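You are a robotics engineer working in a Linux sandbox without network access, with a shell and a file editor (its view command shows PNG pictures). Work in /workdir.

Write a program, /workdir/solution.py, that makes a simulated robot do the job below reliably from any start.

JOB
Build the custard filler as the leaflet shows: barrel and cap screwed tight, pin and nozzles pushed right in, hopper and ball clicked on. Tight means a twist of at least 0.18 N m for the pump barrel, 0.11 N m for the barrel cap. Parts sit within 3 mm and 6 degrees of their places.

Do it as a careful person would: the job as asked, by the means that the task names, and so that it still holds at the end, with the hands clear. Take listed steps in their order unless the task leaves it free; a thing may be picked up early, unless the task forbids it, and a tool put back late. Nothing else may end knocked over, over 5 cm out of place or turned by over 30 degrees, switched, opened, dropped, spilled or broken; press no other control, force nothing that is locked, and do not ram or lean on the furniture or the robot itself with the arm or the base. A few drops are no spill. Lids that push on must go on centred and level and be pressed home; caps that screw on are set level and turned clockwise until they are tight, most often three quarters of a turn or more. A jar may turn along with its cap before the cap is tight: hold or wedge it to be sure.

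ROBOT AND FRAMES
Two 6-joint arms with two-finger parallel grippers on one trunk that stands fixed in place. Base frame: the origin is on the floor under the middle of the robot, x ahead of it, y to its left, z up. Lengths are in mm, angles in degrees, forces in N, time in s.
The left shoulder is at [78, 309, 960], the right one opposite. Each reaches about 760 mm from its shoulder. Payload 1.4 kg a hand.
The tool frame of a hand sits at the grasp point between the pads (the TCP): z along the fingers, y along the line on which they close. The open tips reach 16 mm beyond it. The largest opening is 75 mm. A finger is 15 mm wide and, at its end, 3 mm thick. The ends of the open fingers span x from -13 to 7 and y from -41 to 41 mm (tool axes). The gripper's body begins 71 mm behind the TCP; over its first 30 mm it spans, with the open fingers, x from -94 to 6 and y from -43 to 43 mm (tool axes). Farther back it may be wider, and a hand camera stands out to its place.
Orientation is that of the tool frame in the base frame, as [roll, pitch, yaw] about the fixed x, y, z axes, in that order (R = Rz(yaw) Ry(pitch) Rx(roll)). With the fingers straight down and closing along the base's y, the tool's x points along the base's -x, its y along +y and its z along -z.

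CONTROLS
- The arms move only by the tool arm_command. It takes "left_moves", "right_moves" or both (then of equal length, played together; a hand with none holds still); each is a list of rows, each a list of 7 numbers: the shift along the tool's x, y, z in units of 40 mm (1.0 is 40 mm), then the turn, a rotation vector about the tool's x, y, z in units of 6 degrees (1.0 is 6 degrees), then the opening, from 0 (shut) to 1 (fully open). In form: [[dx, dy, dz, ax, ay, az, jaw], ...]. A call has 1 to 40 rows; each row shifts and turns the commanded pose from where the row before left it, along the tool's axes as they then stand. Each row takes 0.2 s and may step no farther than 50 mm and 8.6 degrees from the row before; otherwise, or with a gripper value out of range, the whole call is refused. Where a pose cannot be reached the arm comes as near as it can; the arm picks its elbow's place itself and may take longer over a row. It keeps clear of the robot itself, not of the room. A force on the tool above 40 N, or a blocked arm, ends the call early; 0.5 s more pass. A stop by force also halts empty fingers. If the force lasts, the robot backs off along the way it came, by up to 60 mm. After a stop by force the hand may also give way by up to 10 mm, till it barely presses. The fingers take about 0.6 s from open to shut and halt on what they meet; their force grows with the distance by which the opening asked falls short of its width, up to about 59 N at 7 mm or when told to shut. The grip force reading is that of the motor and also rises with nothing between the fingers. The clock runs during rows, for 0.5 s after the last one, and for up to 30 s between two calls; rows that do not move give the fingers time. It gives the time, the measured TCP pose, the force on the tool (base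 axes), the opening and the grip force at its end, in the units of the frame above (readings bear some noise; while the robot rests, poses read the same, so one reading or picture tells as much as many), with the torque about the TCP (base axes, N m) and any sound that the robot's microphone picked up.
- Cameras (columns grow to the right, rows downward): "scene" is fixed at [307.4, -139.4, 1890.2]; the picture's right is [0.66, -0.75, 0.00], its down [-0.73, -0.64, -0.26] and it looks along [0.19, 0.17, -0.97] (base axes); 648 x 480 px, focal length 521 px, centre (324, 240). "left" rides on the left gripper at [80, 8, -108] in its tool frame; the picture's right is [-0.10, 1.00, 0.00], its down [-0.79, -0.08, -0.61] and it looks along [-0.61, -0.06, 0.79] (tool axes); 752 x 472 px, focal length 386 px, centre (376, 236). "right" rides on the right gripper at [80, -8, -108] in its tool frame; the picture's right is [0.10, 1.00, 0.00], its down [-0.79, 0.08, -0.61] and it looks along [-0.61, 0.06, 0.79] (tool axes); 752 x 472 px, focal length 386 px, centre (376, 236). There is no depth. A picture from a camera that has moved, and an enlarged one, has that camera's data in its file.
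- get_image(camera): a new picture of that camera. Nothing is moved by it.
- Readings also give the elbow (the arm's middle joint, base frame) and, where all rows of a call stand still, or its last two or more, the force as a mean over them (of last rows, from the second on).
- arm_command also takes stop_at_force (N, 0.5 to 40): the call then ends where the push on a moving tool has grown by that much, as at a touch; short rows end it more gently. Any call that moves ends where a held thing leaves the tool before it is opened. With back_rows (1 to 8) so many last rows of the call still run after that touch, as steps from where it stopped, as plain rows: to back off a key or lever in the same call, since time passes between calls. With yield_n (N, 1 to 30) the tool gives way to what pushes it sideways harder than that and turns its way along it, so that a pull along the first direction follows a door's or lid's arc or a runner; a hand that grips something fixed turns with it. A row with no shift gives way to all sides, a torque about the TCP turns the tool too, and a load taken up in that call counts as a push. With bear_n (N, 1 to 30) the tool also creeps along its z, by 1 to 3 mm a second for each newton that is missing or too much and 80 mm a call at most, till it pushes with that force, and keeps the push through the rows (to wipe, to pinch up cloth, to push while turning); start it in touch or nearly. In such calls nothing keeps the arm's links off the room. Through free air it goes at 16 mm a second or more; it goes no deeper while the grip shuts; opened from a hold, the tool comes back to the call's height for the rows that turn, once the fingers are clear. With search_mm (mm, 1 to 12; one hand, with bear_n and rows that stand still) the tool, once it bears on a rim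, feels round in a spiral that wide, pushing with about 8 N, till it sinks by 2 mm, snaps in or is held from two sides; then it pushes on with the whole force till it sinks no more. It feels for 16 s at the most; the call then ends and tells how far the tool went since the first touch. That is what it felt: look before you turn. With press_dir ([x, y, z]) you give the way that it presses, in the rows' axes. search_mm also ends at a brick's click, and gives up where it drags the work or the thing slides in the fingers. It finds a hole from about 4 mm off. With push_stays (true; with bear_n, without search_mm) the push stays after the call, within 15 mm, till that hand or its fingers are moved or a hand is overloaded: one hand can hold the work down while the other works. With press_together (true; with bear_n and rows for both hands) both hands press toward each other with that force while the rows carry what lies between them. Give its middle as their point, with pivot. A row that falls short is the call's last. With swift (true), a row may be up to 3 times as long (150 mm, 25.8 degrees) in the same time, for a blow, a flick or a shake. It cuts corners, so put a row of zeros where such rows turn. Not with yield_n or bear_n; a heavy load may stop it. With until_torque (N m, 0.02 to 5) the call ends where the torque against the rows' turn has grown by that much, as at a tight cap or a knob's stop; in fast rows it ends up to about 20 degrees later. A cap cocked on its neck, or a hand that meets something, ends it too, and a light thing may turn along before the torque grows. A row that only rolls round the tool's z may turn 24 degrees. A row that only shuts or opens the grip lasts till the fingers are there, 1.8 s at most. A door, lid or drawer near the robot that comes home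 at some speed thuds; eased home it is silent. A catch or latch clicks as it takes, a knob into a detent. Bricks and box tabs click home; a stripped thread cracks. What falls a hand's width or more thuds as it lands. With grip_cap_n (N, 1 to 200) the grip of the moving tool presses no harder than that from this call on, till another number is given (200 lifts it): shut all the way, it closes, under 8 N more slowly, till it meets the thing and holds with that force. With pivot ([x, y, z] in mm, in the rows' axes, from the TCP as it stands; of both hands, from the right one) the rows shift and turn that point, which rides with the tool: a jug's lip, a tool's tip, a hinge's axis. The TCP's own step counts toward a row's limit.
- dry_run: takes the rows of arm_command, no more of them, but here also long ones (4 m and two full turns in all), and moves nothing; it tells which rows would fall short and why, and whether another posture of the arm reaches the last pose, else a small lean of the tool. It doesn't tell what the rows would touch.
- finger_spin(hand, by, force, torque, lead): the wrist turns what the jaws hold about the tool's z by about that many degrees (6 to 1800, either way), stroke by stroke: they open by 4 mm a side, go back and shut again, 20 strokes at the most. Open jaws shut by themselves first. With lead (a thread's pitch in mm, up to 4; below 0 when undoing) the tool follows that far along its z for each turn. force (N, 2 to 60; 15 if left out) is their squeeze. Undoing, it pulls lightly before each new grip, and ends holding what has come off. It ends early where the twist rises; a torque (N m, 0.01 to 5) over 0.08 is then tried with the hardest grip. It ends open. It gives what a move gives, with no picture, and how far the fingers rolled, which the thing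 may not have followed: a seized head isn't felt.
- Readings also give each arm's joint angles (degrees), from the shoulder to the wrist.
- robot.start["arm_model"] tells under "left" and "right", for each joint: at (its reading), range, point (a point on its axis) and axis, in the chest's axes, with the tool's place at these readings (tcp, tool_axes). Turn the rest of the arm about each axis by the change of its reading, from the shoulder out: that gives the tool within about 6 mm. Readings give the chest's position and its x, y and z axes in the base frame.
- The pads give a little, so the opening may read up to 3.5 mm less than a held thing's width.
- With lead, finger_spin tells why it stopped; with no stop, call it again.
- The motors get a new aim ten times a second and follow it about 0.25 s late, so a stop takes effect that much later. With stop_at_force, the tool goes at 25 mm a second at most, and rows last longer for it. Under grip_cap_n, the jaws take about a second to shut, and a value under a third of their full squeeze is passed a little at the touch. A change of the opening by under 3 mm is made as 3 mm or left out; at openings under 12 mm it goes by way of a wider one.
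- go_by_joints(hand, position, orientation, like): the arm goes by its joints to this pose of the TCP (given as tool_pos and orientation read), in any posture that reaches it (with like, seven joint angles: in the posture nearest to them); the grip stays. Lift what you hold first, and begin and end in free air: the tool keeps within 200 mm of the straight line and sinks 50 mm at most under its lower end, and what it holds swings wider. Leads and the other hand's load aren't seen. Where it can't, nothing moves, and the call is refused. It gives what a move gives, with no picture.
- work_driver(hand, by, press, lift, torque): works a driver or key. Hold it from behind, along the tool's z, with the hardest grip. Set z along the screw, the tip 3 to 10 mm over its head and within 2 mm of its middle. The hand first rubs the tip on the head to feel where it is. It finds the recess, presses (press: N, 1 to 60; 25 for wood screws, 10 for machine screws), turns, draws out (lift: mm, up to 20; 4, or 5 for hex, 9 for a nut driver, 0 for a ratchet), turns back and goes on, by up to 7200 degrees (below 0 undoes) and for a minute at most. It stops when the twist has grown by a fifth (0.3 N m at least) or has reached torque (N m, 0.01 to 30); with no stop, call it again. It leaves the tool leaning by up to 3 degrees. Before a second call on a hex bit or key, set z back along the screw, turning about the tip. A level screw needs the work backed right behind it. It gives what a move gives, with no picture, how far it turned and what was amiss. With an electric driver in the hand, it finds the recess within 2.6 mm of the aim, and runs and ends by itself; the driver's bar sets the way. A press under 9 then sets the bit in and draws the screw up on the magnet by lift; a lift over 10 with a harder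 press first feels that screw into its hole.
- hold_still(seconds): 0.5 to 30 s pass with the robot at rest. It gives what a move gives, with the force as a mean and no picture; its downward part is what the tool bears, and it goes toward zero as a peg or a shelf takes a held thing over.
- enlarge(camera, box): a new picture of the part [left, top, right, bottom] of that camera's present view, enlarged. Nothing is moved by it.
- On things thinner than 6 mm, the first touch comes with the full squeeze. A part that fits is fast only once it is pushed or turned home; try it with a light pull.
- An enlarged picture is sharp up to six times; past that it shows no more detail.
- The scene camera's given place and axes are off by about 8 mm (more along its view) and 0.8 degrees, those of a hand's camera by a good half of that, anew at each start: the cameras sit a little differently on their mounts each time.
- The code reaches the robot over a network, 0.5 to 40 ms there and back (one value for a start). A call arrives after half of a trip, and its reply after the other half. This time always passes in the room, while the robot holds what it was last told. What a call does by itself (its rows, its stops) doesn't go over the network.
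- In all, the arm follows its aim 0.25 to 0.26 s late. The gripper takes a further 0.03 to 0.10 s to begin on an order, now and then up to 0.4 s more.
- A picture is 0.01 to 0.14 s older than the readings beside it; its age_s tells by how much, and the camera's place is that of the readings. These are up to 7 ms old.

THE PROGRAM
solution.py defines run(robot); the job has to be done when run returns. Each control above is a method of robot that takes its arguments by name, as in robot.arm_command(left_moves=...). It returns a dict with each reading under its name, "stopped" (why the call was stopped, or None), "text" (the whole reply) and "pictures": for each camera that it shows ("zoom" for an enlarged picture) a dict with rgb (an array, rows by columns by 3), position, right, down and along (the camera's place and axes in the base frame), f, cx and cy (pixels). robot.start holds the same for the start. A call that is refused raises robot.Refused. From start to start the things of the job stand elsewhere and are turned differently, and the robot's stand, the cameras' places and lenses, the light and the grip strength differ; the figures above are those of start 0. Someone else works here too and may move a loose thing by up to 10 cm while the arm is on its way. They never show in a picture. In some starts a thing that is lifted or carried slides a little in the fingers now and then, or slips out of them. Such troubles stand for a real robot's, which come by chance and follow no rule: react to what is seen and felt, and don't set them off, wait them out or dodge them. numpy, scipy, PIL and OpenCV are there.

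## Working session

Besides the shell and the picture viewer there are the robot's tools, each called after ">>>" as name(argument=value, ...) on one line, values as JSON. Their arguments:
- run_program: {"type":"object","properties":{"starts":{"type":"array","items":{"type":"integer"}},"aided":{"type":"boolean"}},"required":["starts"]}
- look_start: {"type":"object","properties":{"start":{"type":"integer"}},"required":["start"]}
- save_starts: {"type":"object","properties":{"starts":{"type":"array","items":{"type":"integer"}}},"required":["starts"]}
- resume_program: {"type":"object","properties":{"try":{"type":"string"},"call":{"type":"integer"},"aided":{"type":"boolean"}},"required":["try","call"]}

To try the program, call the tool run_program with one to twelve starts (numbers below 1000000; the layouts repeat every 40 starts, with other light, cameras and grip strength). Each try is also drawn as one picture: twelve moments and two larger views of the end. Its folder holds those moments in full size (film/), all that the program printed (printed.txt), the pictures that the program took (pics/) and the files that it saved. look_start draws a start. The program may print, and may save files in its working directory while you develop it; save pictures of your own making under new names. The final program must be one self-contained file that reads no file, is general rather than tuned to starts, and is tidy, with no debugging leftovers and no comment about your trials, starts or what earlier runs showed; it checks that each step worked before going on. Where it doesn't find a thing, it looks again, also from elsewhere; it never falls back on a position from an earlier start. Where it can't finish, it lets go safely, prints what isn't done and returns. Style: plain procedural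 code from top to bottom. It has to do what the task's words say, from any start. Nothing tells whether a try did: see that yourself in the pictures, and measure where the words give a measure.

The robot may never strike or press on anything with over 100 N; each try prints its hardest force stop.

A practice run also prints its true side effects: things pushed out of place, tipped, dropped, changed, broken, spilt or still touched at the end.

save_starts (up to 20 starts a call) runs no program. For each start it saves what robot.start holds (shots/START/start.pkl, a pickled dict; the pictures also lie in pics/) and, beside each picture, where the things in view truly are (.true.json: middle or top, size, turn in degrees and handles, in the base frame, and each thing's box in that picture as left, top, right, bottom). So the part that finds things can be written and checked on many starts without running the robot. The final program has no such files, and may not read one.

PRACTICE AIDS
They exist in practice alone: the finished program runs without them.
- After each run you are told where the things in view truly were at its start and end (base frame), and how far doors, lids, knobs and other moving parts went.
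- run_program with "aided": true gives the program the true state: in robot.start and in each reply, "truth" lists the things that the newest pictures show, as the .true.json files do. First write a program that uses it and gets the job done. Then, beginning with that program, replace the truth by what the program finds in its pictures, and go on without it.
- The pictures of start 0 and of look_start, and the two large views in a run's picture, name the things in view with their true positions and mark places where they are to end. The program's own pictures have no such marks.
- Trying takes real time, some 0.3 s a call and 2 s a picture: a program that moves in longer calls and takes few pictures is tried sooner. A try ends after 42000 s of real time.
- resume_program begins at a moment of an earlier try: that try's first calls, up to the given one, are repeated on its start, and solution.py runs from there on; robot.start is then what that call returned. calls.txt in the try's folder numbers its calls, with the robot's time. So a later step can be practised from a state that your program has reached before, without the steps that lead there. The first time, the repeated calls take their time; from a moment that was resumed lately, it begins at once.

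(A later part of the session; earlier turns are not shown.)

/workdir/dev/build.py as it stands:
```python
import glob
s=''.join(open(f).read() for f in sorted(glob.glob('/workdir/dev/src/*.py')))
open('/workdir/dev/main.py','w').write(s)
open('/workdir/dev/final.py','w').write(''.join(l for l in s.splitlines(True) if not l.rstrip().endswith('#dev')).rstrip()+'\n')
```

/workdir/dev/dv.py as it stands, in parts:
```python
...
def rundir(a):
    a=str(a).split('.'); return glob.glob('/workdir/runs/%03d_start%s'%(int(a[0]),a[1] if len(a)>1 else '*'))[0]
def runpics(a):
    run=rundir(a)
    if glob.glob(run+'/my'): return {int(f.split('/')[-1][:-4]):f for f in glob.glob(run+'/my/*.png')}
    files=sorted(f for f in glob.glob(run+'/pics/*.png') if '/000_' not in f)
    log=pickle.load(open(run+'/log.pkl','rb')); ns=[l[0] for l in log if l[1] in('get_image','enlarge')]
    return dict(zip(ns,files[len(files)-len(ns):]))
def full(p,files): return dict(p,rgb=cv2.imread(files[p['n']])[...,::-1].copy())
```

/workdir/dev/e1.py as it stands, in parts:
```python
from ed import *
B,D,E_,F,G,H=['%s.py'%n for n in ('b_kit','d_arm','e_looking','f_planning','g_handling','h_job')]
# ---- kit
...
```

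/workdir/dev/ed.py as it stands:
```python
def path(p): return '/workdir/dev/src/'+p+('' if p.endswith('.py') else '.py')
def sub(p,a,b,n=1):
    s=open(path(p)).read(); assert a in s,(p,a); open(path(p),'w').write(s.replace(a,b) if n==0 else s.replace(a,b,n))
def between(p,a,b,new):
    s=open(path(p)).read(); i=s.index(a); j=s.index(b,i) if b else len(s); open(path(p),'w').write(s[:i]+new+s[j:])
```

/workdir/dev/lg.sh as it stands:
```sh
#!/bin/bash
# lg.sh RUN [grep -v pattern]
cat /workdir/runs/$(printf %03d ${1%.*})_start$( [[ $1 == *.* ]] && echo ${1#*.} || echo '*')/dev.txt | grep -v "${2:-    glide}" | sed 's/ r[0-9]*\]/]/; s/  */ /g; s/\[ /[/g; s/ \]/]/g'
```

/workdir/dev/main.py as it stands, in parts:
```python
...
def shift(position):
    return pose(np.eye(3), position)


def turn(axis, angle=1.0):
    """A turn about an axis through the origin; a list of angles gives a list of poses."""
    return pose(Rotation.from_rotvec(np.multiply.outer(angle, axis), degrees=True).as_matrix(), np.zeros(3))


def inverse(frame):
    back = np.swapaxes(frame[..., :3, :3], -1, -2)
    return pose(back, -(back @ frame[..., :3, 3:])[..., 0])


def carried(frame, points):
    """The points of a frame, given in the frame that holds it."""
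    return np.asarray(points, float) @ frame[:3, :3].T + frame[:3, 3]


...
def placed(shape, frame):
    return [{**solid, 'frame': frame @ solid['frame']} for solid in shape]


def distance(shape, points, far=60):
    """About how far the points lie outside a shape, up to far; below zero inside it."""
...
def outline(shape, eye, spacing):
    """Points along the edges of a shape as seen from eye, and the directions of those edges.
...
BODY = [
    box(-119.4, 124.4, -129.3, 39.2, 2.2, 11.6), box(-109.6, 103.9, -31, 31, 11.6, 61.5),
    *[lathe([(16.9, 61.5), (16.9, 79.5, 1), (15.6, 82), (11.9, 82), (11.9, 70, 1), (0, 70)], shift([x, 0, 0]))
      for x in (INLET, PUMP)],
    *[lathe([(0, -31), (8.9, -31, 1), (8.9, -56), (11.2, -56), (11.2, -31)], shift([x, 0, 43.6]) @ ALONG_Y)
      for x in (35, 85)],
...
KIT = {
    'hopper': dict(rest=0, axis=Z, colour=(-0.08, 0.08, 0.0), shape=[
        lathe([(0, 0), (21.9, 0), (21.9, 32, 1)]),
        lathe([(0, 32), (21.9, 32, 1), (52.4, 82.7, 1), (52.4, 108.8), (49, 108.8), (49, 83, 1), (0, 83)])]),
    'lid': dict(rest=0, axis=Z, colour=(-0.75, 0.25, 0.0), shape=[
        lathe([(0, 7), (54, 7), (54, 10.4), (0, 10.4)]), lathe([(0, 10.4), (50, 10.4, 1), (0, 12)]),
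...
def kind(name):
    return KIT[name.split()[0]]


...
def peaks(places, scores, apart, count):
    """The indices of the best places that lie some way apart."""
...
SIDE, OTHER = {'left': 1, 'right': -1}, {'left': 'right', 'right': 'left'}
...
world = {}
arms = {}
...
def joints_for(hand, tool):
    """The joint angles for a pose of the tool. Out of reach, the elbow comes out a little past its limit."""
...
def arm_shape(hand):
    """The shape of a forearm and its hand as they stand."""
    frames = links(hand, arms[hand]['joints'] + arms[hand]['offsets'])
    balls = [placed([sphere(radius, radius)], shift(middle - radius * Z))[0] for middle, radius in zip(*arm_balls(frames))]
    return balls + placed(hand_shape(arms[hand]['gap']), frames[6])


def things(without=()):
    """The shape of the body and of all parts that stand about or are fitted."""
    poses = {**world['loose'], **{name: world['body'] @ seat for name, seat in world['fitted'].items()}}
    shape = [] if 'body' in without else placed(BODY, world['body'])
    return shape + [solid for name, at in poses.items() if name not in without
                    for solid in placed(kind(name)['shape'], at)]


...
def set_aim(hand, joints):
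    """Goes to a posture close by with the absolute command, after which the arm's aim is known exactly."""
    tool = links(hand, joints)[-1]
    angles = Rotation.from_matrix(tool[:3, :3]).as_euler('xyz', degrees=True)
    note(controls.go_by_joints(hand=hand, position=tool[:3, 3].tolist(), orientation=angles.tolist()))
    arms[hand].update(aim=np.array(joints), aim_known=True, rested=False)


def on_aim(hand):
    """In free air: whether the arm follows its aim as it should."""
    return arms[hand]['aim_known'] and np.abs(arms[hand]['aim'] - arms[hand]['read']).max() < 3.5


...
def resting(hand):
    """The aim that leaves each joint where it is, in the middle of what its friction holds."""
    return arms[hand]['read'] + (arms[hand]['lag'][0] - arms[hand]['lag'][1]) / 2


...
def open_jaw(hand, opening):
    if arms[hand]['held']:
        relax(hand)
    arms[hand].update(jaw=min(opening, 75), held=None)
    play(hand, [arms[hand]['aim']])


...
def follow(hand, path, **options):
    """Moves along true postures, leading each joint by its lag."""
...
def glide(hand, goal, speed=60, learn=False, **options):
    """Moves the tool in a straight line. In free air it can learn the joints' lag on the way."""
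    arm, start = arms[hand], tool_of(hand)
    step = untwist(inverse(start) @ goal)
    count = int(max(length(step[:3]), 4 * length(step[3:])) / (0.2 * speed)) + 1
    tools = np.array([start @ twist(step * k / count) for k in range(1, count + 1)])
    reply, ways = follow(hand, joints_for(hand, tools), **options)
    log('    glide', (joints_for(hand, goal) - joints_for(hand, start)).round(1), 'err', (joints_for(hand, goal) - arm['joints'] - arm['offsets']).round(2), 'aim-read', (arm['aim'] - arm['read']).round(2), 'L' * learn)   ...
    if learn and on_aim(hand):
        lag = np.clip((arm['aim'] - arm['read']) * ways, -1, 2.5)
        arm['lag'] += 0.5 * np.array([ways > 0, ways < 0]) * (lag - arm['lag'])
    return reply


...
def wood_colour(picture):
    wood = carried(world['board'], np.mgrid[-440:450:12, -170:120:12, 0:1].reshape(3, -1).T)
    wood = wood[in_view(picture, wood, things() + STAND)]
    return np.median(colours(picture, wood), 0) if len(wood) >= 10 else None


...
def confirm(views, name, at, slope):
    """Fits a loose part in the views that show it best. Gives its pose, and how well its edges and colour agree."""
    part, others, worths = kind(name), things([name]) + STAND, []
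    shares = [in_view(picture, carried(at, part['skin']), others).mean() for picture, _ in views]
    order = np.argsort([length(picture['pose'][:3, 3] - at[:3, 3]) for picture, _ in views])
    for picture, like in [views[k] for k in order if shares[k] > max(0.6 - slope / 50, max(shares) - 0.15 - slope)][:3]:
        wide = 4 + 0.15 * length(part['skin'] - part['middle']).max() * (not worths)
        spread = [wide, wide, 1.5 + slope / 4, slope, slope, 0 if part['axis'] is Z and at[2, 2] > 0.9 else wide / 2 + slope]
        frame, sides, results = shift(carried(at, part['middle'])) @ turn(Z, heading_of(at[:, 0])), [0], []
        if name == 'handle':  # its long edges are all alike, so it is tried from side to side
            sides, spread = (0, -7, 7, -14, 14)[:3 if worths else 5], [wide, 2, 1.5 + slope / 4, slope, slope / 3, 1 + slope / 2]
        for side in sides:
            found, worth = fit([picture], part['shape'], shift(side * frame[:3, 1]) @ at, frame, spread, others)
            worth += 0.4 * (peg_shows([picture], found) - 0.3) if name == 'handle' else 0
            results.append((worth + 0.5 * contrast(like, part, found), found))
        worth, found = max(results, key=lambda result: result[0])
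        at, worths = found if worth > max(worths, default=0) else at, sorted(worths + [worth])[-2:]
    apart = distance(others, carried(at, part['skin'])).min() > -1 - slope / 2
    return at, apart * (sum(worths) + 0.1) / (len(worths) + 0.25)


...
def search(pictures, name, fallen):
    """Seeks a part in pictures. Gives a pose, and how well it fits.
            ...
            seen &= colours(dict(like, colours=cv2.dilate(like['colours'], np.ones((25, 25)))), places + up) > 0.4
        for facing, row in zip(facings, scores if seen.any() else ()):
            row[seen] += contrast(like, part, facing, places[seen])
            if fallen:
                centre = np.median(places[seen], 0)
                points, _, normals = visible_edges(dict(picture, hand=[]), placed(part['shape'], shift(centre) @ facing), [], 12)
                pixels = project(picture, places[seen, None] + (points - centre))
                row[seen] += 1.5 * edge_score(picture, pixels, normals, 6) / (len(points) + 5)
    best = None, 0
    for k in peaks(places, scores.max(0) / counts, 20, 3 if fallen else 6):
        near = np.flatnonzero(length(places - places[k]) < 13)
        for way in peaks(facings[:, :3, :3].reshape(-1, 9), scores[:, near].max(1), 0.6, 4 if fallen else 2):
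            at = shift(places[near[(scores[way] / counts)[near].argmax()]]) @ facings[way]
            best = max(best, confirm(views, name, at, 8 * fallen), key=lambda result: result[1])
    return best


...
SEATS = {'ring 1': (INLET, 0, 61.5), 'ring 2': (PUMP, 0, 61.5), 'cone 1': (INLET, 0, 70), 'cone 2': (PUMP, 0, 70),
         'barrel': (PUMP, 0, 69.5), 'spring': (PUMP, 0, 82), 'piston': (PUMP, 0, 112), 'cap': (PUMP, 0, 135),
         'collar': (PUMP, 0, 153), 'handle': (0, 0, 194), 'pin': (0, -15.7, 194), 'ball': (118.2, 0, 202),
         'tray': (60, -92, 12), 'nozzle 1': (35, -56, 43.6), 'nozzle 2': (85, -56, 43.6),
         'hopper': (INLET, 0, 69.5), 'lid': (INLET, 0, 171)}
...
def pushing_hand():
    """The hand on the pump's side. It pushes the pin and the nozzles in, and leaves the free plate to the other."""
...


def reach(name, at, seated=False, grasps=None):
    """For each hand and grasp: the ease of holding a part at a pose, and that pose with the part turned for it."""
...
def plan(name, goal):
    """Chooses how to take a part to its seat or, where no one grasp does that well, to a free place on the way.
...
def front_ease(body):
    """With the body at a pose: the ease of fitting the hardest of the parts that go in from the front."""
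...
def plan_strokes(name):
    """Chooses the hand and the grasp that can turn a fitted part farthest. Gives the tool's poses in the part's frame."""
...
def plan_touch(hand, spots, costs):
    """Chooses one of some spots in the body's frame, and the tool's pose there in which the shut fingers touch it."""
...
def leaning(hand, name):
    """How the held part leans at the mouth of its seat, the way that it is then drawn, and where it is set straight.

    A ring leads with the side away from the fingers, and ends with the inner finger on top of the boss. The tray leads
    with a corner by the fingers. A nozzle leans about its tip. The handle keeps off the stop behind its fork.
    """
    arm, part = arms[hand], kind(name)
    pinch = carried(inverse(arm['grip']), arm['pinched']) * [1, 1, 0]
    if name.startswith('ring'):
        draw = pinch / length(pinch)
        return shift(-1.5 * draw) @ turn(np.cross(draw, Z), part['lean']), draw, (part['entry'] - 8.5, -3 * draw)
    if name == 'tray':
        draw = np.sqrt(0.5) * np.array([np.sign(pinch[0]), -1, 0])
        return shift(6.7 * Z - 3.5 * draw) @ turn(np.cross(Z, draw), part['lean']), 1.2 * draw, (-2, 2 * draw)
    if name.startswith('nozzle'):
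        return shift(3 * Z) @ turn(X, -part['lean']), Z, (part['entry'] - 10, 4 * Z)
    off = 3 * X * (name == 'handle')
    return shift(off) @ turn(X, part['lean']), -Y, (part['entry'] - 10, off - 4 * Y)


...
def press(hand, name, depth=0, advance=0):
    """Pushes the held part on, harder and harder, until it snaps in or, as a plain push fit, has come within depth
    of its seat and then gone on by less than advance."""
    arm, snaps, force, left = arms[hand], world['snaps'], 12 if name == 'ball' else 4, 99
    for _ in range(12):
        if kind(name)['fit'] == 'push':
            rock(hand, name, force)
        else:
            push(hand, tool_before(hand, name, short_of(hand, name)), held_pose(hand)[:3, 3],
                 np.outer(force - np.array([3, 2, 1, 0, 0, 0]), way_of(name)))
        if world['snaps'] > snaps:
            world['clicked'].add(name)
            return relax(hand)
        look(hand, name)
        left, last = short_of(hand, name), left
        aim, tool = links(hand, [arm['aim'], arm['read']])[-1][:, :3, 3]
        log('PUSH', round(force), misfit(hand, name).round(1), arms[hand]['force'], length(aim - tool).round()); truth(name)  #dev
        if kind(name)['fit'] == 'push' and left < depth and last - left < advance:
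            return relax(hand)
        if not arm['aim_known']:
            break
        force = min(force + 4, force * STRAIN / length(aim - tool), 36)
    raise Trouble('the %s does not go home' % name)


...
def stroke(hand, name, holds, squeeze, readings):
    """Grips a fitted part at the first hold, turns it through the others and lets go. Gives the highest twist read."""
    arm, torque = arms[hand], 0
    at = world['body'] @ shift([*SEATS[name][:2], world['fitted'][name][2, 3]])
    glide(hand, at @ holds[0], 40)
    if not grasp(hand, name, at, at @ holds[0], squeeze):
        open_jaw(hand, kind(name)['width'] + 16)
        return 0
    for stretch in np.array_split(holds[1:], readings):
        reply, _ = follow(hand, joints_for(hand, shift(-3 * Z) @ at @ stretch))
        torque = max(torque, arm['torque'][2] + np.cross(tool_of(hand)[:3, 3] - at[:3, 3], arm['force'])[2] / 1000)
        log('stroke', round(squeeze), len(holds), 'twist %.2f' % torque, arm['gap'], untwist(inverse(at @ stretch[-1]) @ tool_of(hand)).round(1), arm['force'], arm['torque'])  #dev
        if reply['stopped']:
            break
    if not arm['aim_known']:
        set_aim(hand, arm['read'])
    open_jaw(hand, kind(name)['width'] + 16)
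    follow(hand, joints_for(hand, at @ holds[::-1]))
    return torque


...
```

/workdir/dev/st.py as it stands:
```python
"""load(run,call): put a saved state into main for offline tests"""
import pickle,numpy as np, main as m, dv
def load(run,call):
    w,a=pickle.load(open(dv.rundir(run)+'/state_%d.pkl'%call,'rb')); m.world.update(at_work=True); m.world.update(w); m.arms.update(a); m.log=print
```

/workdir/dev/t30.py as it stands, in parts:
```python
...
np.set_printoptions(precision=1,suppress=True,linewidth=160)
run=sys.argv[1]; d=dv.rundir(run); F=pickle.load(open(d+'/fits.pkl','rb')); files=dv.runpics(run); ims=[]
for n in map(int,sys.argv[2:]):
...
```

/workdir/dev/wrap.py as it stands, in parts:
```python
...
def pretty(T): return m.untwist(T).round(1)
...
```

View /workdir/view/m.png

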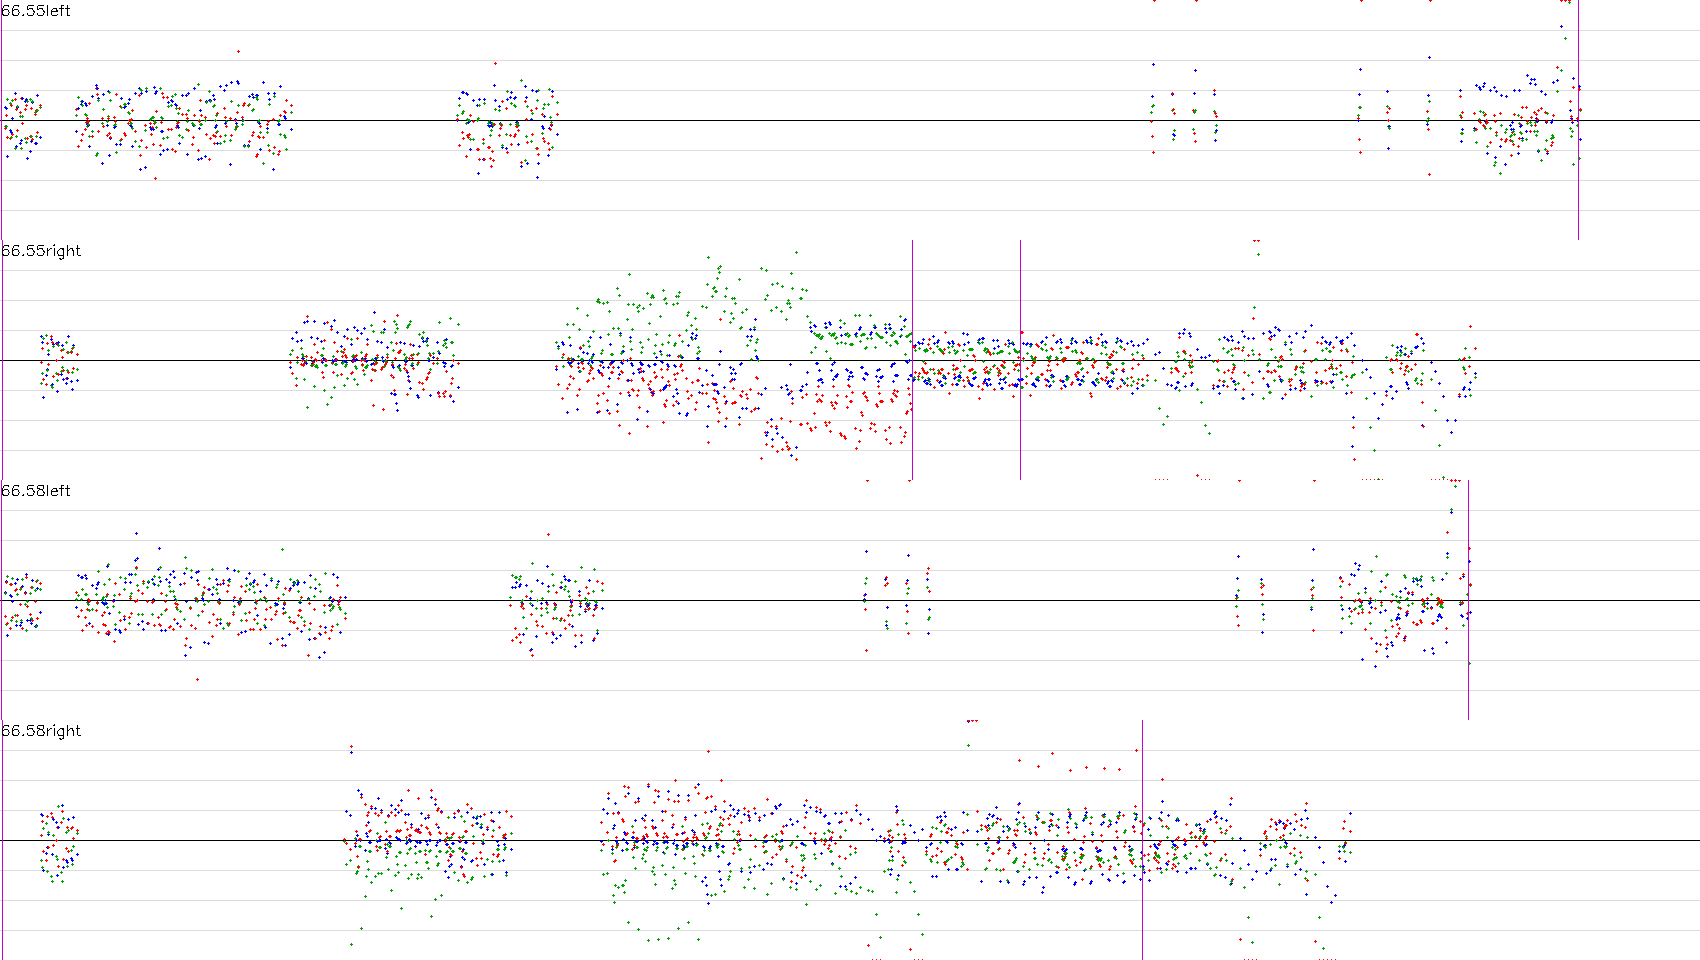

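```bash
cd /workdir/dev; python3 - <<'E'
from ed import *
sub('g_handling', """    if not arm['aim_known']:
        set_aim(hand, arm['read'])
    open_jaw(hand, kind(name)['width'] + 16)
    follow(hand, joints_for(hand, at @ holds[::-1]))
""", """    open_jaw(hand, kind(name)['width'] + 16)
    set_aim(hand, resting(hand))  # the aim drifts in long turns
    follow(hand, joints_for(hand, at @ holds[::-1]))
""")
sub('d_arm', "arms[hand]['read']).max() < 3.5", "arms[hand]['read']).max() < 2.5")
sub('d_arm', "* ways, -1, 2.5)", "* ways, -1, 2)")
E
./lg.sh 66.58 "  fit\|trim\|glide" | awk -F'[][ ]' '$2>=987 && $2<=1194' | cut -c1-130 | head -90
```

```text
[987 1212s] TRUTH body [505.0, 34.0, 855.0] -89.0 0 []
[987 1212s] STATE ball
[987 1212s] grasp tray right tilt 34 3.07 True
[997 1223s] pick miss [-1.5 0.3 0.1 -0.2 0.1 -0.]
[999 1225s] gap 2.0 for 2.4 [-5.7 0.5 -2.3 -0.2 -0.1 -0.]
[1002 1227s] pinch tray [-0.7 -5. 3.]
[1006 1233s] look tray [0.5 -48.1 45.7 -0.8 -0.7 -0.6] verr [0.1 0.3 -0.3]
[1012 1238s] look tray [-0.7 2. 18.5 4.2 5. 0.2] verr [0.9 0.7 0.4]
[1016 1244s] dip 0.0 [-1.2 -0.8 5.6 3.1 4.9 0.6]
[1017 1245s] wipe [1.3 -1.1 8.4 5.6 5.7 0.]
[1018 1248s] straight [-0.8 4.3 4.2 1.1 0.3 0.4]
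[1019 1252s] rock [0.4 3.7 3.4 0.9 0. 0.2]
[1022 1253s] look tray [-0.1 4.4 4.7 1. -0.2 -0.5] verr [0.6 -0.5 0.7]
[1028 1258s] look tray [-0.2 1.8 17.3 4.8 4.4 0.2] verr [1.3 1.3 -0.8]
[1033 1262s] look tray [-2.2 2.8 19.4 5. 4.9 -0.2] verr [1.4 1.3 -0.6]
[1035 1265s] dip 0.0 [-0.5 0.2 5.3 4. 4.1 -0.]
[1036 1267s] wipe [1.7 -0.7 7.7 5.3 5.5 0.4]
[1037 1269s] straight [-2. 3.8 4.6 0.8 0.5 -0.1]
[1038 1274s] rock [0.4 3. 3.2 0.8 -0.3 0.3]
[1041 1274s] look tray [0.6 2.6 5.1 0.3 -0.3 0.3] verr [1.4 -0.2 0.1]
[1047 1280s] look tray [-2.6 3.4 18.8 4.6 5. -0.] verr [1. -0. -0.3]
[1049 1283s] dip 1.2 [-1.6 2.1 6.7 4. 4.5 0.1]
[1050 1284s] wipe [1.7 2. 9. 5.9 5.7 -0.2]
[1051 1287s] straight [-1.2 4.3 5.1 0.7 0.8 -0.]
[1052 1291s] rock [1.9 4.2 4. 0.9 -0. 0.1]
[1055 1292s] look tray [0.8 4.3 4.8 1.2 -0.2 -0.1] verr [1.5 -0.6 0.8]
[1061 1297s] look tray [-0.2 1.3 23.1 4.9 4.6 -0.2] verr [0.3 -0.2 0.]
[1067 1306s] dip -1.2 [-0.5 -0.6 6.8 3.7 4.3 0.3]
[1068 1307s] wipe [1.6 2.8 9.4 6. 5.8 0.]
[1069 1310s] straight [-1.1 4.5 5.6 0.9 0.6 0.2]
[1070 1314s] rock [2.1 4.6 4.2 1. -0.3 0.1]
[1073 1315s] look tray [0.9 4.9 4.6 1.1 -0.3 0.4] verr [0.6 0. -0.4]
[1079 1320s] look tray [-1. 2.2 22.2 4.8 5.1 -0.] verr [1.6 -0.3 0.1]
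[1083 1326s] dip 0.0 [-1.5 -0.3 7.3 3.9 4.7 0.7]
[1084 1328s] wipe [0.3 -0.2 9.2 5.8 5.7 -0.1]
[1085 1330s] straight [-1.5 3.8 5.3 1. 0.3 0.6]
[1086 1335s] rock [0.9 4.5 4.1 1.2 -0.2 0.3]
[1089 1336s] look tray [0.6 5.5 4.8 1.1 -0.4 0.2] verr [1.3 -0.3 0.8]
[1095 1341s] look tray [-2.7 5.2 19.1 5.4 5.2 0.2] verr [0.9 0.7 -0.]
[1101 1350s] dip 2.4 [-1.4 2.3 6.6 4.4 4.6 0.8]
[1102 1351s] wipe [1.3 -0.9 8.2 5.4 5.5 0.]
[1103 1353s] straight [-1.1 3.8 4.5 1. -0. 0.7]
[1104 1358s] rock [0.5 3.8 3.6 1. -0.4 0.4]
[1107 1359s] look tray [0.1 3.7 4.9 0.6 -0.3 0.5] verr [0.9 -0. -0.1]
[1113 1364s] look tray [-2. 1.1 22.5 5.6 5. 0.3] verr [0.6 0.5 -0.6]
[1116 1368s] dip -2.4 [-0.3 -1.5 6.6 4.5 4.2 0.3]
[1117 1370s] wipe [1.7 -0.7 8. 5.2 6. 0.2]
[1118 1372s] straight [-1.8 3.9 4.7 0.9 0.4 -0.1]
[1119 1377s] rock [0.1 3.6 3.3 1. -0.3 0.4]
[1122 1378s] look tray [0.2 3.1 5. 0.6 -0.2 0.6] verr [0.9 -0.7 0.]
[1128 1383s] look tray [-3.7 2.3 20.2 5.5 5.1 -0.2] verr [1. 0.7 0.1]
[1133 1390s] dip 0.0 [-1.4 0.6 5.6 4.3 4. -0.2]
[1134 1391s] wipe [1.5 -0.6 8.1 5.5 5.6 0.4]
[1135 1394s] straight [-3. 5.2 5.3 1.1 0.9 -0.4]
[1136 1398s] rock [0.7 4.7 3.6 1.2 -0.3 0.3]
[1139 1399s] look tray [0.5 5.3 4.9 1. -0.3 -0.1] verr [1.2 -0.6 -0.1]
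[1140 1401s] TROUBLE the tray does not go into its seat 
[1140 1401s] STATE trouble
[1147 1406s] look tray [-0.8 -48.1 46.4 -0.3 -0. -0.6] verr [0.9 -0.8 1.4]
[1153 1411s] look tray [-4.9 3.6 23. 5.4 6. 0.3] verr [0.8 1. -0.2]
[1159 1420s] dip 0.0 [-0.5 -0. 5.7 3.5 4.5 -0.5]
[1160 1421s] wipe [1.9 -0.9 9. 5.3 5.8 -0.3]
[1161 1424s] straight [-2.4 1.1 3.8 0.6 0.4 0.2]
[1162 1428s] rock [-1.9 -1. 2.2 0.1 0.4 0.]
[1165 1429s] look tray [-3.3 -2. 4.1 -0.6 1.5 0.1] verr [0.8 -0.7 0.1]
[1171 1434s] look tray [-3. 0.8 21.8 5.1 4.3 0.1] verr [0.6 0.3 -0.3]
[1176 1441s] dip 0.0 [-1.3 -0.7 4.6 3.7 3.2 -0.]
[1177 1443s] wipe [1.7 -1.8 8.2 5.1 5.9 0.2]
[1178 1445s] straight [-0.6 0.2 0.9 -0. 0.1 -0.]
[1181 1446s] look tray [-0.9 -0.7 1.5 -0.5 0.1 0.] verr [0.9 -1.3 0.5]
[1181 1446s] STATE entered tray
[1183 1446s] look tray [-0.9 -0.7 1.5 -0.6 0.1 0.1] verr [0.9 -1.4 0.5]
[1183 1446s] centre [0.9 0.7 -1.5]
[1189 1451s] look tray 
[1189 1451s] SEATED tray 0.77 [-1.7 -1.4 -0. -2.3 0.6 0.5] verr [0.2 -0.7 -0.1]
[1194 1456s] look tray 
[1194 1456s] SEATED tray 0.77 [-0.8 -1.6 1.5 -1.3 0.2 0.6] verr [1.1 -1.1 1.5]
[1194 1456s] TRUTH body [505.0, 34.0, 855.0] -89.0 0 [('drip catcher', [59, -92, 21], 0, 0)]
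[1194 1456s] STATE tray
[1194 1456s] grasp nozzle 1 right tilt 46 3.26 True
```

```bash
cd /workdir/dev; for f in /workdir/runs/06[3-6]*/dev.txt; do awk '/grasp tray/{p=1} /STATE tray/{p=0} p && /dip|wipe|straight|rock|centre|SEATED/' $f | sed 's/ r[0-9]*\]/]/; s/  */ /g; s/\[ /[/g; s/ \]/]/g' | cut -c1-75 | head -12 | sed "s|^|$(basename $(dirname $f)) |"; done | grep -v "066_start58"; for r in 66.55 66.58; do ./lg.sh $r "  fit\|trim\|glide" | awk '/grasp nozzle/{p=1} /entered/{p=0} p && /dip|wipe|straight|rock/' | cut -c1-70; done
```

```text
065_start16 [1108 1379s] dip 0.0 [-1.9 1.2 6.5 4. 4.5 0.1]
065_start16 [1109 1381s] wipe [1. 0.6 8.1 5.9 5.5 0.]
065_start16 [1110 1383s] straight [-2.2 3.5 5. 1.3 0.7 -0.1]
065_start16 [1111 1388s] rock [-1.4 3. 4.5 1. 0.1 -0.1]
065_start16 [1123 1399s] dip 0.0 [-1.3 0.2 5. 4.8 3.8 0.3]
065_start16 [1124 1400s] wipe [0.7 -0.9 6.8 5.3 5.6 0.2]
065_start16 [1125 1402s] straight [-1. 0.8 -0.5 0.4 -0.1 0.2]
065_start16 [1130 1404s] centre [1.1 -0.3 -0.]
065_start16 [1136 1409s] SEATED tray 0.72 [-1.1 1.1 0.3 1.8 -0.2 -0.4] verr [0.2 0.1 0.
066_start55 [1303 1524s] dip 0.0 [-1.5 -0.4 4.3 4.4 3.9 -0.1]
066_start55 [1304 1525s] wipe [1. -0.8 17.2 6.1 5.6 -0.1]
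066_start55 [1305 1528s] straight [-0.1 -0.8 -0.3 0.3 0.1 0.2]
066_start55 [1310 1529s] centre [-0.8 3.4 -1.5]
066_start55 [1314 1532s] centre [1.3 0.9 -0.8]
066_start55 [1320 1536s] SEATED tray 0.73 [-1.9 -1.4 0.2 -1.5 1.2 0.7] verr [-0.5 -2.8 
[1351 1570s] dip 0.0 [0.5 -19.5 2.8 -8.9 -0.4 0.2]
[1352 1571s] wipe [0.4 -19.5 5.6 -8.7 -0.2 0.2]
[1353 1574s] straight [-0.1 -19.2 2.9 -1.6 -0. 0.6]
[1354 1578s] rock [2.5 -17.5 0.6 -0.7 -0.5 0.]
[1421 1670s] dip 0.0 [-0.1 -20.2 2.3 -8.9 -0.5 0.3]
[1422 1672s] wipe [2. -23. 8.5 -9.4 -0.4 0.2]
[1423 1675s] straight [0.4 -19.6 0.4 -1.4 -0.7 0.3]
[1230 1494s] dip 0.0 [0.6 -19.3 2.9 -8.6 -0.1 0.4]
[1231 1495s] wipe [0.2 -19.3 4.5 -8.7 0.2 0.]
[1232 1498s] straight [-0.1 -19. 1.5 -1.2 -0.4 0.7]
[1305 1592s] dip 0.0 [0.5 -19.4 1.7 -8.5 -0.2 0.4]
[1306 1593s] wipe [0.3 -19.5 3.5 -8.7 0.1 0.1]
[1307 1596s] straight [0.7 -19.2 -0.1 -1.3 -0.7 0.5]
```

```bash
cd /workdir/dev; python3 - <<'E'
from ed import *
sub('g_handling', "1.2 * draw, (-2, 2 * draw)", "1.2 * draw, (-2, 5.5 * draw)")
sub('g_handling', "Z, (part['entry'] - 10, 4 * Z)", "0.6 * Z, (part['entry'] - 10, 2.5 * Z)")
sub('e_looking', "shares[k] > max(0.6 - slope / 50, max(shares) - 0.15 - slope)", "shares[k] > max(0.4, max(shares) - 0.15 - slope)")
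sub('e_looking', """    best = None, 0
    for k in peaks(places, scores.max(0) / counts, 20, 3 if fallen else 6):""", """    results = []
    for k in peaks(places, scores.max(0) / counts, 20, 3 if fallen else 6):""")
sub('e_looking', """            best = max(best, confirm(views, name, at, 8 * fallen), key=lambda result: result[1])
    return best
""", """            results.append(confirm(views, name, at, 8 * fallen))
    return max(results, key=lambda result: max(result[1], 0.5), default=(None, 0))  # of poor fits, the likeliest place
""")
E
python3 build.py; cat > t33.py <<'E'
import st, sys, time, pickle, glob, numpy as np, main as m, dv, cv2
from main import *
import wrap
for run in sys.argv[1:]:
    d=dv.rundir(run); F=pickle.load(open(d+'/fits.pkl','rb')); files=dv.runpics(run)
    f=next(f for f in F if f[5] is None); pics=[dv.full(p,files) for p in f[0]]
    world.update(body=f[6][0]['frame'],board=f[6][0]['frame'],loose={},fitted={}); out=[]
    for p in pics: p['wood']=wood_colour(p)
    for name in sorted(SEATS, key=lambda name: list(KIT).index(name.split()[0])):
        at,w=search(pics,name,False)
        if w>0.63: world['loose'][name]=at
        out.append('%s %.2f %s'%(name,w,carried(inverse(world['board']),at[:3,3]).round().astype(int)[:2]))
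    print(run,' '.join(out)); del pics,F,f
E
(timeout 280 python3 t33.py 66.44 66.55 2>&1 | cut -c1-620 > /tmp/a.txt &  timeout 280 python3 t33.py 66.57 66.58 2>&1 | cut -c1-620 > /tmp/b.txt; wait); cat /tmp/a.txt /tmp/b.txt
```

```text
66.44 hopper 0.77 [-383   67] lid 0.79 [-239   65] tray 0.91 [229  93] handle 0.78 [319  96] cap 0.90 [-309  -48] ball 0.84 [344  10] ring 1 0.91 [-326 -139] ring 2 0.89 [-409 -136] collar 0.86 [267  12] cone 1 0.84 [-250 -139] cone 2 0.76 [-187 -136] pin 0.69 [ 355 -103] nozzle 1 0.75 [278 -72] nozzle 2 0.23 [205 -36] piston 0.83 [-219  -46] spring 0.74 [199   9] barrel 0.76 [-404  -49]
66.55 hopper 0.82 [-388   67] lid 0.82 [-238   69] tray 0.88 [227  86] handle 0.79 [320  88] cap 0.88 [-307  -44] ball 0.80 [341   4] ring 1 0.85 [-323 -130] ring 2 0.77 [-404 -131] collar 0.85 [265   3] cone 1 0.92 [-188 -135] cone 2 0.89 [-248 -135] pin 0.72 [ 351 -108] nozzle 1 0.77 [277 -81] nozzle 2 0.74 [207 -79] piston 0.86 [-218  -45] spring 0.79 [196   4] barrel 0.69 [-400  -41]
66.57 hopper 0.76 [-386   75] lid 0.75 [-236   72] tray 0.88 [225  90] handle 0.79 [320  92] cap 0.86 [-309  -33] ball 0.86 [347  11] ring 1 0.95 [-323 -128] ring 2 0.90 [-407 -130] collar 0.86 [267   8] cone 1 0.87 [-186 -130] cone 2 0.85 [-247 -130] pin 0.78 [ 354 -103] nozzle 1 0.82 [279 -75] nozzle 2 0.31 [205 -53] piston 0.79 [-216  -38] spring 0.73 [195   8] barrel 0.71 [-401  -35]
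66.58 hopper 0.83 [-384   71] lid 0.81 [-237   70] tray 0.88 [227  89] handle 0.85 [319  87] cap 0.90 [-307  -41] ball 0.81 [344   6] ring 1 0.85 [-322 -131] ring 2 0.79 [-406 -131] collar 0.88 [266   4] cone 1 0.93 [-187 -132] cone 2 0.93 [-247 -133] pin 0.75 [ 352 -107] nozzle 1 0.77 [278 -79] nozzle 2 0.76 [207 -79] piston 0.85 [-216  -42] spring 0.76 [197   7] barrel 0.71 [-398  -41]
```

```bash
cd /workdir/dev; cat > t34.py <<'E'
import st, sys, time, numpy as np, main as m
from main import *
import wrap
np.set_printoptions(suppress=True,linewidth=200,precision=2)
st.load('65.18',75); m.log=lambda *a:None; m.pretty=wrap.pretty
x,y,yaw=map(float,sys.argv[1:4])
new=shift([x,y,752])@turn(Z,yaw); M=new@inverse(world['board'])
world.update(body=new,board=new,loose={k:M@v for k,v in world['loose'].items()},cradles=placed(world['cradles'],M))
for a in arms.values(): a['held']=None
fe=front_ease(world['body']); print('front',fe,pushing_hand())
if fe<=0.3:
    middle, edges = world['board'] @ shift(-45 * Y), outline(BODY[:2], 500 * Z, 10)[0]
    goals = [shift(32 * turn(Z, heading)[:3, 0]) @ middle @ turn(Z, yaw) @ inverse(middle) @ world['board'] for heading in (-40, 0, 40) for yaw in (-18, 0, 18)]
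    v=[min(front_ease(at), distance(things(['body']), carried(at, edges)).min() / 25) for at in goals]; print(np.array(v)); world['body']=goals[int(np.argmax(v))]
for name in SEATS:
    goal=world['body']@shift(SEATS[name]); t0=time.time()
    s,t=reach(name,world['loose'][name]),reach(name,goal,True)
    print(name,'at',world['loose'][name][:3,3].round(),'src',s[0].max(1),'tgt',t[0].max(1),'both',np.minimum(s[0],t[0]).max(1),end=' ')
    r=plan(name,goal); print('OUT OF REACH') if r is None else print(r[0],'tilt',round(np.degrees(np.arccos(-(r[2]@r[1])[2,2]))),'' if r[-1] is None else r[-1][:3,3].round())
    del world['loose'][name]; world['fitted'][name]=shift(SEATS[name])
    try:
        if kind(name)['tight']: h,holds=plan_strokes(name); print('   strokes',h,len(holds))
        if kind(name)['fit']=='push':
            hand=pushing_hand(); tool=(t[1]@kind(name)['grasps'])[list(SIDE).index(hand),t[0][list(SIDE).index(hand)].argmax()]
            arms[hand]['joints']=joints_for(hand,tool)-arms[hand]['offsets']; arms[hand]['gap']=19; arms[OTHER[hand]]['stays']=[]
            arms[hand]['stays']=arm_shape(hand)
            spots = [(x, -112, 12) for x in (-100, -70, -40, -15)]
            spots += [(60, -112, 12)] if name == 'pin' else [(x, -60, 12) for x, _, _ in spots] + [(0, 0, 206)]
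            print('   touch',wrap.pretty(plan_touch(OTHER[hand], spots, [abs(x - SEATS[name][0]) / 400 for x, _, _ in spots])))
    except Trouble as e: print('   TROUBLE',e)
    for a in arms.values(): a['stays']=[]
E
(timeout 500 python3 t34.py 410 360 -45 > /tmp/a.txt 2>&1 & timeout 500 python3 t34.py 410 -362 -136 > /tmp/b.txt 2>&1; wait); cut -c1-140 /tmp/a.txt; grep -v "^ring\|^cone" /tmp/b.txt | cut -c1-140
```

```text
front -1.0 right
[-1. -1. -1. -1. -1. -1. -1. -1. -1.]
ring 1 at [ 91. 494. 759.] src [ 1.12 -1.  ] tgt [ 1.12 -1.  ] both [ 1.12 -1.  ] left tilt 22 
ring 2 at [ 27. 554. 759.] src [ 1.15 -1.  ] tgt [1.11 0.07] both [ 1.11 -1.  ] left tilt 22 
cone 1 at [185. 399. 752.] src [-1. -1.] tgt [ 1.12 -1.  ] both [-1. -1.] OUT OF REACH
cone 2 at [144. 440. 752.] src [-1. -1.] tgt [ 1.11 -1.  ] both [-1. -1.] OUT OF REACH
barrel at [102. 614. 750.] src [ 1.15 -1.  ] tgt [ 1.12 -1.  ] both [ 1.12 -1.  ] left tilt 14 
   strokes left 17
spring at [552. 223. 752.] src [ 0.99 -1.  ] tgt [ 1.1 -1. ] both [ 0.99 -1.  ] left tilt 30 
piston at [228. 484. 752.] src [ 1.15 -1.  ] tgt [ 1.14 -1.  ] both [ 1.11 -1.  ] left tilt 22 
cap at [164. 548. 752.] src [ 1.12 -1.  ] tgt [ 1.09 -1.  ] both [ 1.08 -1.  ] left tilt 26 
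   strokes left 15
collar at [601. 175. 751.] src [ 1.08 -1.  ] tgt [ 1.09 -1.  ] both [ 1.06 -1.  ] left tilt 30 
handle at [700. 201. 766.] src [-1. -1.] tgt [ 1.14 -1.  ] both [-1. -1.] OUT OF REACH
pin at [583.  36. 772.] src [0.77 0.48] tgt [-1. -1.] both [-1. -1.] OUT OF REACH
   touch [ -20.2 -112.    28.2    0.   138.     0. ]
ball at [656. 120. 751.] src [ 0.61 -1.  ] tgt [ 1.1 -1. ] both [ 0.61 -1.  ] left tilt 38 
tray at [633. 262. 752.] src [ 0.69 -1.  ] tgt [ 1.12 -1.  ] both [ 0.69 -1.  ] left tilt 30 
nozzle 1 at [551. 108. 772.] src [1.04 1.08] tgt [-1.    0.35] both [-1.    0.35] right tilt 38 
   touch [ -0.8  -1.5 222.9 -76.4 132.3  20.5]
nozzle 2 at [501. 157. 772.] src [1.09 1.07] tgt [-1.    0.83] both [-1.    0.73] right tilt 42 
   touch [ -0.8  -1.5 222.9 -76.4 132.3  20.5]
hopper at [185. 683. 752.] src [ 1.15 -1.  ] tgt [ 1.15 -1.  ] both [ 1.15 -1.  ] left tilt 22 
lid at [293. 577. 752.] src [ 1.15 -1.  ] tgt [ 1.14 -1.  ] both [ 1.14 -1.  ] left tilt 22 
front -1.0 right
[ 0.94  0.42  0.22  0.94  0.57 -1.    0.93  0.42 -1.  ]
barrel at [669. -59. 750.] src [-1.    1.04] tgt [-1.    1.15] both [-1.    1.04] right tilt 54 
   strokes right 10
spring at [ 270. -502.  752.] src [-1.    1.14] tgt [-1.    1.12] both [-1.    1.12] right tilt 22 
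piston at [ 537. -182.  752.] src [0.76 1.15] tgt [-1.    1.15] both [-1.    1.15] right tilt 22 
cap at [ 602. -119.  752.] src [-1.    1.08] tgt [-1.    1.11] both [-1.    1.08] right tilt 34 
   strokes right 18
collar at [ 222. -550.  751.] src [-1.    1.13] tgt [-1.   1.1] both [-1.    1.07] right tilt 22 
handle at [ 246. -649.  766.] src [-1.    1.15] tgt [-1.    1.15] both [-1.    1.15] right tilt 22 
pin at [  83. -529.  772.] src [-1.    1.13] tgt [-1.    0.94] both [-1.    0.66] right tilt 29 
   TROUBLE there is no room for the left hand on the body
ball at [ 165. -603.  751.] src [-1.    1.13] tgt [-1.    1.12] both [-1.    1.12] right tilt 22 
tray at [ 308. -583.  752.] src [-1.    1.13] tgt [-1.    1.12] both [-1.    1.06] right tilt 26 
nozzle 1 at [ 155. -498.  772.] src [-1.   0.8] tgt [-1.    1.09] both [-1. -1.] right tilt 20 [ 194. -599.  762.]
   TROUBLE there is no room for the left hand on the body
nozzle 2 at [ 206. -449.  772.] src [-1.    0.24] tgt [-1.    1.07] both [-1. -1.] right tilt 50 [ 237. -529.  762.]
   TROUBLE there is no room for the left hand on the body
hopper at [ 736. -142.  752.] src [-1.    0.89] tgt [-1.    1.13] both [-1. -1.] right tilt 58 [ 598. -153.  752.]
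lid at [ 629. -249.  752.] src [-1.    1.11] tgt [-1.    1.12] both [-1.    1.11] right tilt 34 
```

```bash
cd /workdir/dev; ls; wc -l src/*; cat t34.py
```

```text
__pycache__
all3.pkl
ba.py
ba2.py
ba3.py
base.py
body0.pkl
body0.py
body1.pkl
build.py
cal24.pkl
calls.py
cams2.pkl
col.py
data.py
drift.py
dv.py
e.py
e1.py
ed.py
ex1.py
fallen.py
final.py
fine.py
fing.py
geo.py
go.py
kerr.py
kin0.py
layout.pkl
leaf.py
lg.sh
m1.py
main.py
mont.py
montf.py
ref.py
rows.py
show.py
sm.sh
springs.pkl
src
src_v10
src_v11
src_v12
src_v13
src_v6
src_v7
src_v8
src_v9
st.py
stiff.py
t1.py
t10.py
t11.py
t12.py
t13.py
t14.py
t15.py
t16.py
t17.py
t18.py
t19.py
t2.py
t20.py
t21.py
t22.py
t23.py
t24.py
t25.py
t26.py
t27.py
t28.py
t29.py
t3.py
t30.py
t31.py
t32.py
t33.py
t34.py
t4.py
t5.py
t6.py
t7.py
t8.py
t9.py
t_route.py
tp.py
tq.py
tr.py
ts.py
wrap.py
wt.py
zooms.sh
   225 src/a_geometry.py
    87 src/b_kit.py
   152 src/c_vision.py
   365 src/d_arm.py
   307 src/e_looking.py
   217 src/f_planning.py
   609 src/g_handling.py
   142 src/h_job.py
  2104 total
import st, sys, time, numpy as np, main as m
from main import *
import wrap
np.set_printoptions(suppress=True,linewidth=200,precision=2)
st.load('65.18',75); m.log=lambda *a:None; m.pretty=wrap.pretty
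x,y,yaw=map(float,sys.argv[1:4])
new=shift([x,y,752])@turn(Z,yaw); M=new@inverse(world['board'])
world.update(body=new,board=new,loose={k:M@v for k,v in world['loose'].items()},cradles=placed(world['cradles'],M))
for a in arms.values(): a['held']=None
fe=front_ease(world['body']); print('front',fe,pushing_hand())
if fe<=0.3:
    middle, edges = world['board'] @ shift(-45 * Y), outline(BODY[:2], 500 * Z, 10)[0]
    goals = [shift(32 * turn(Z, heading)[:3, 0]) @ middle @ turn(Z, yaw) @ inverse(middle) @ world['board'] for heading in (-40, 0, 40) for yaw in (-18, 0, 18)]
    v=[min(front_ease(at), distance(things(['body']), carried(at, edges)).min() / 25) for at in goals]; print(np.array(v)); world['body']=goals[int(np.argmax(v))]
for name in SEATS:
    goal=world['body']@shift(SEATS[name]); t0=time.time()
    s,t=reach(name,world['loose'][name]),reach(name,goal,True)
    print(name,'at',world['loose'][name][:3,3].round(),'src',s[0].max(1),'tgt',t[0].max(1),'both',np.minimum(s[0],t[0]).max(1),end=' ')
    r=plan(name,goal); print('OUT OF REACH') if r is None else print(r[0],'tilt',round(np.degrees(np.arccos(-(r[2]@r[1])[2,2]))),'' if r[-1] is None else r[-1][:3,3].round())
    del world['loose'][name]; world['fitted'][name]=shift(SEATS[name])
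    try:
        if kind(name)['tight']: h,holds=plan_strokes(name); print('   strokes',h,len(holds))
        if kind(name)['fit']=='push':
            hand=pushing_hand(); tool=(t[1]@kind(name)['grasps'])[list(SIDE).index(hand),t[0][list(SIDE).index(hand)].argmax()]
            arms[hand]['joints']=joints_for(hand,tool)-arms[hand]['offsets']; arms[hand]['gap']=19; arms[OTHER[hand]]['stays']=[]
            arms[hand]['stays']=arm_shape(hand)
            spots = [(x, -112, 12) for x in (-100, -70, -40, -15)]
            spots += [(60, -112, 12)] if name == 'pin' else [(x, -60, 12) for x, _, _ in spots] + [(0, 0, 206)]
            print('   touch',wrap.pretty(plan_touch(OTHER[hand], spots, [abs(x - SEATS[name][0]) / 400 for x, _, _ in spots])))
    except Trouble as e: print('   TROUBLE',e)
    for a in arms.values(): a['stays']=[]
```

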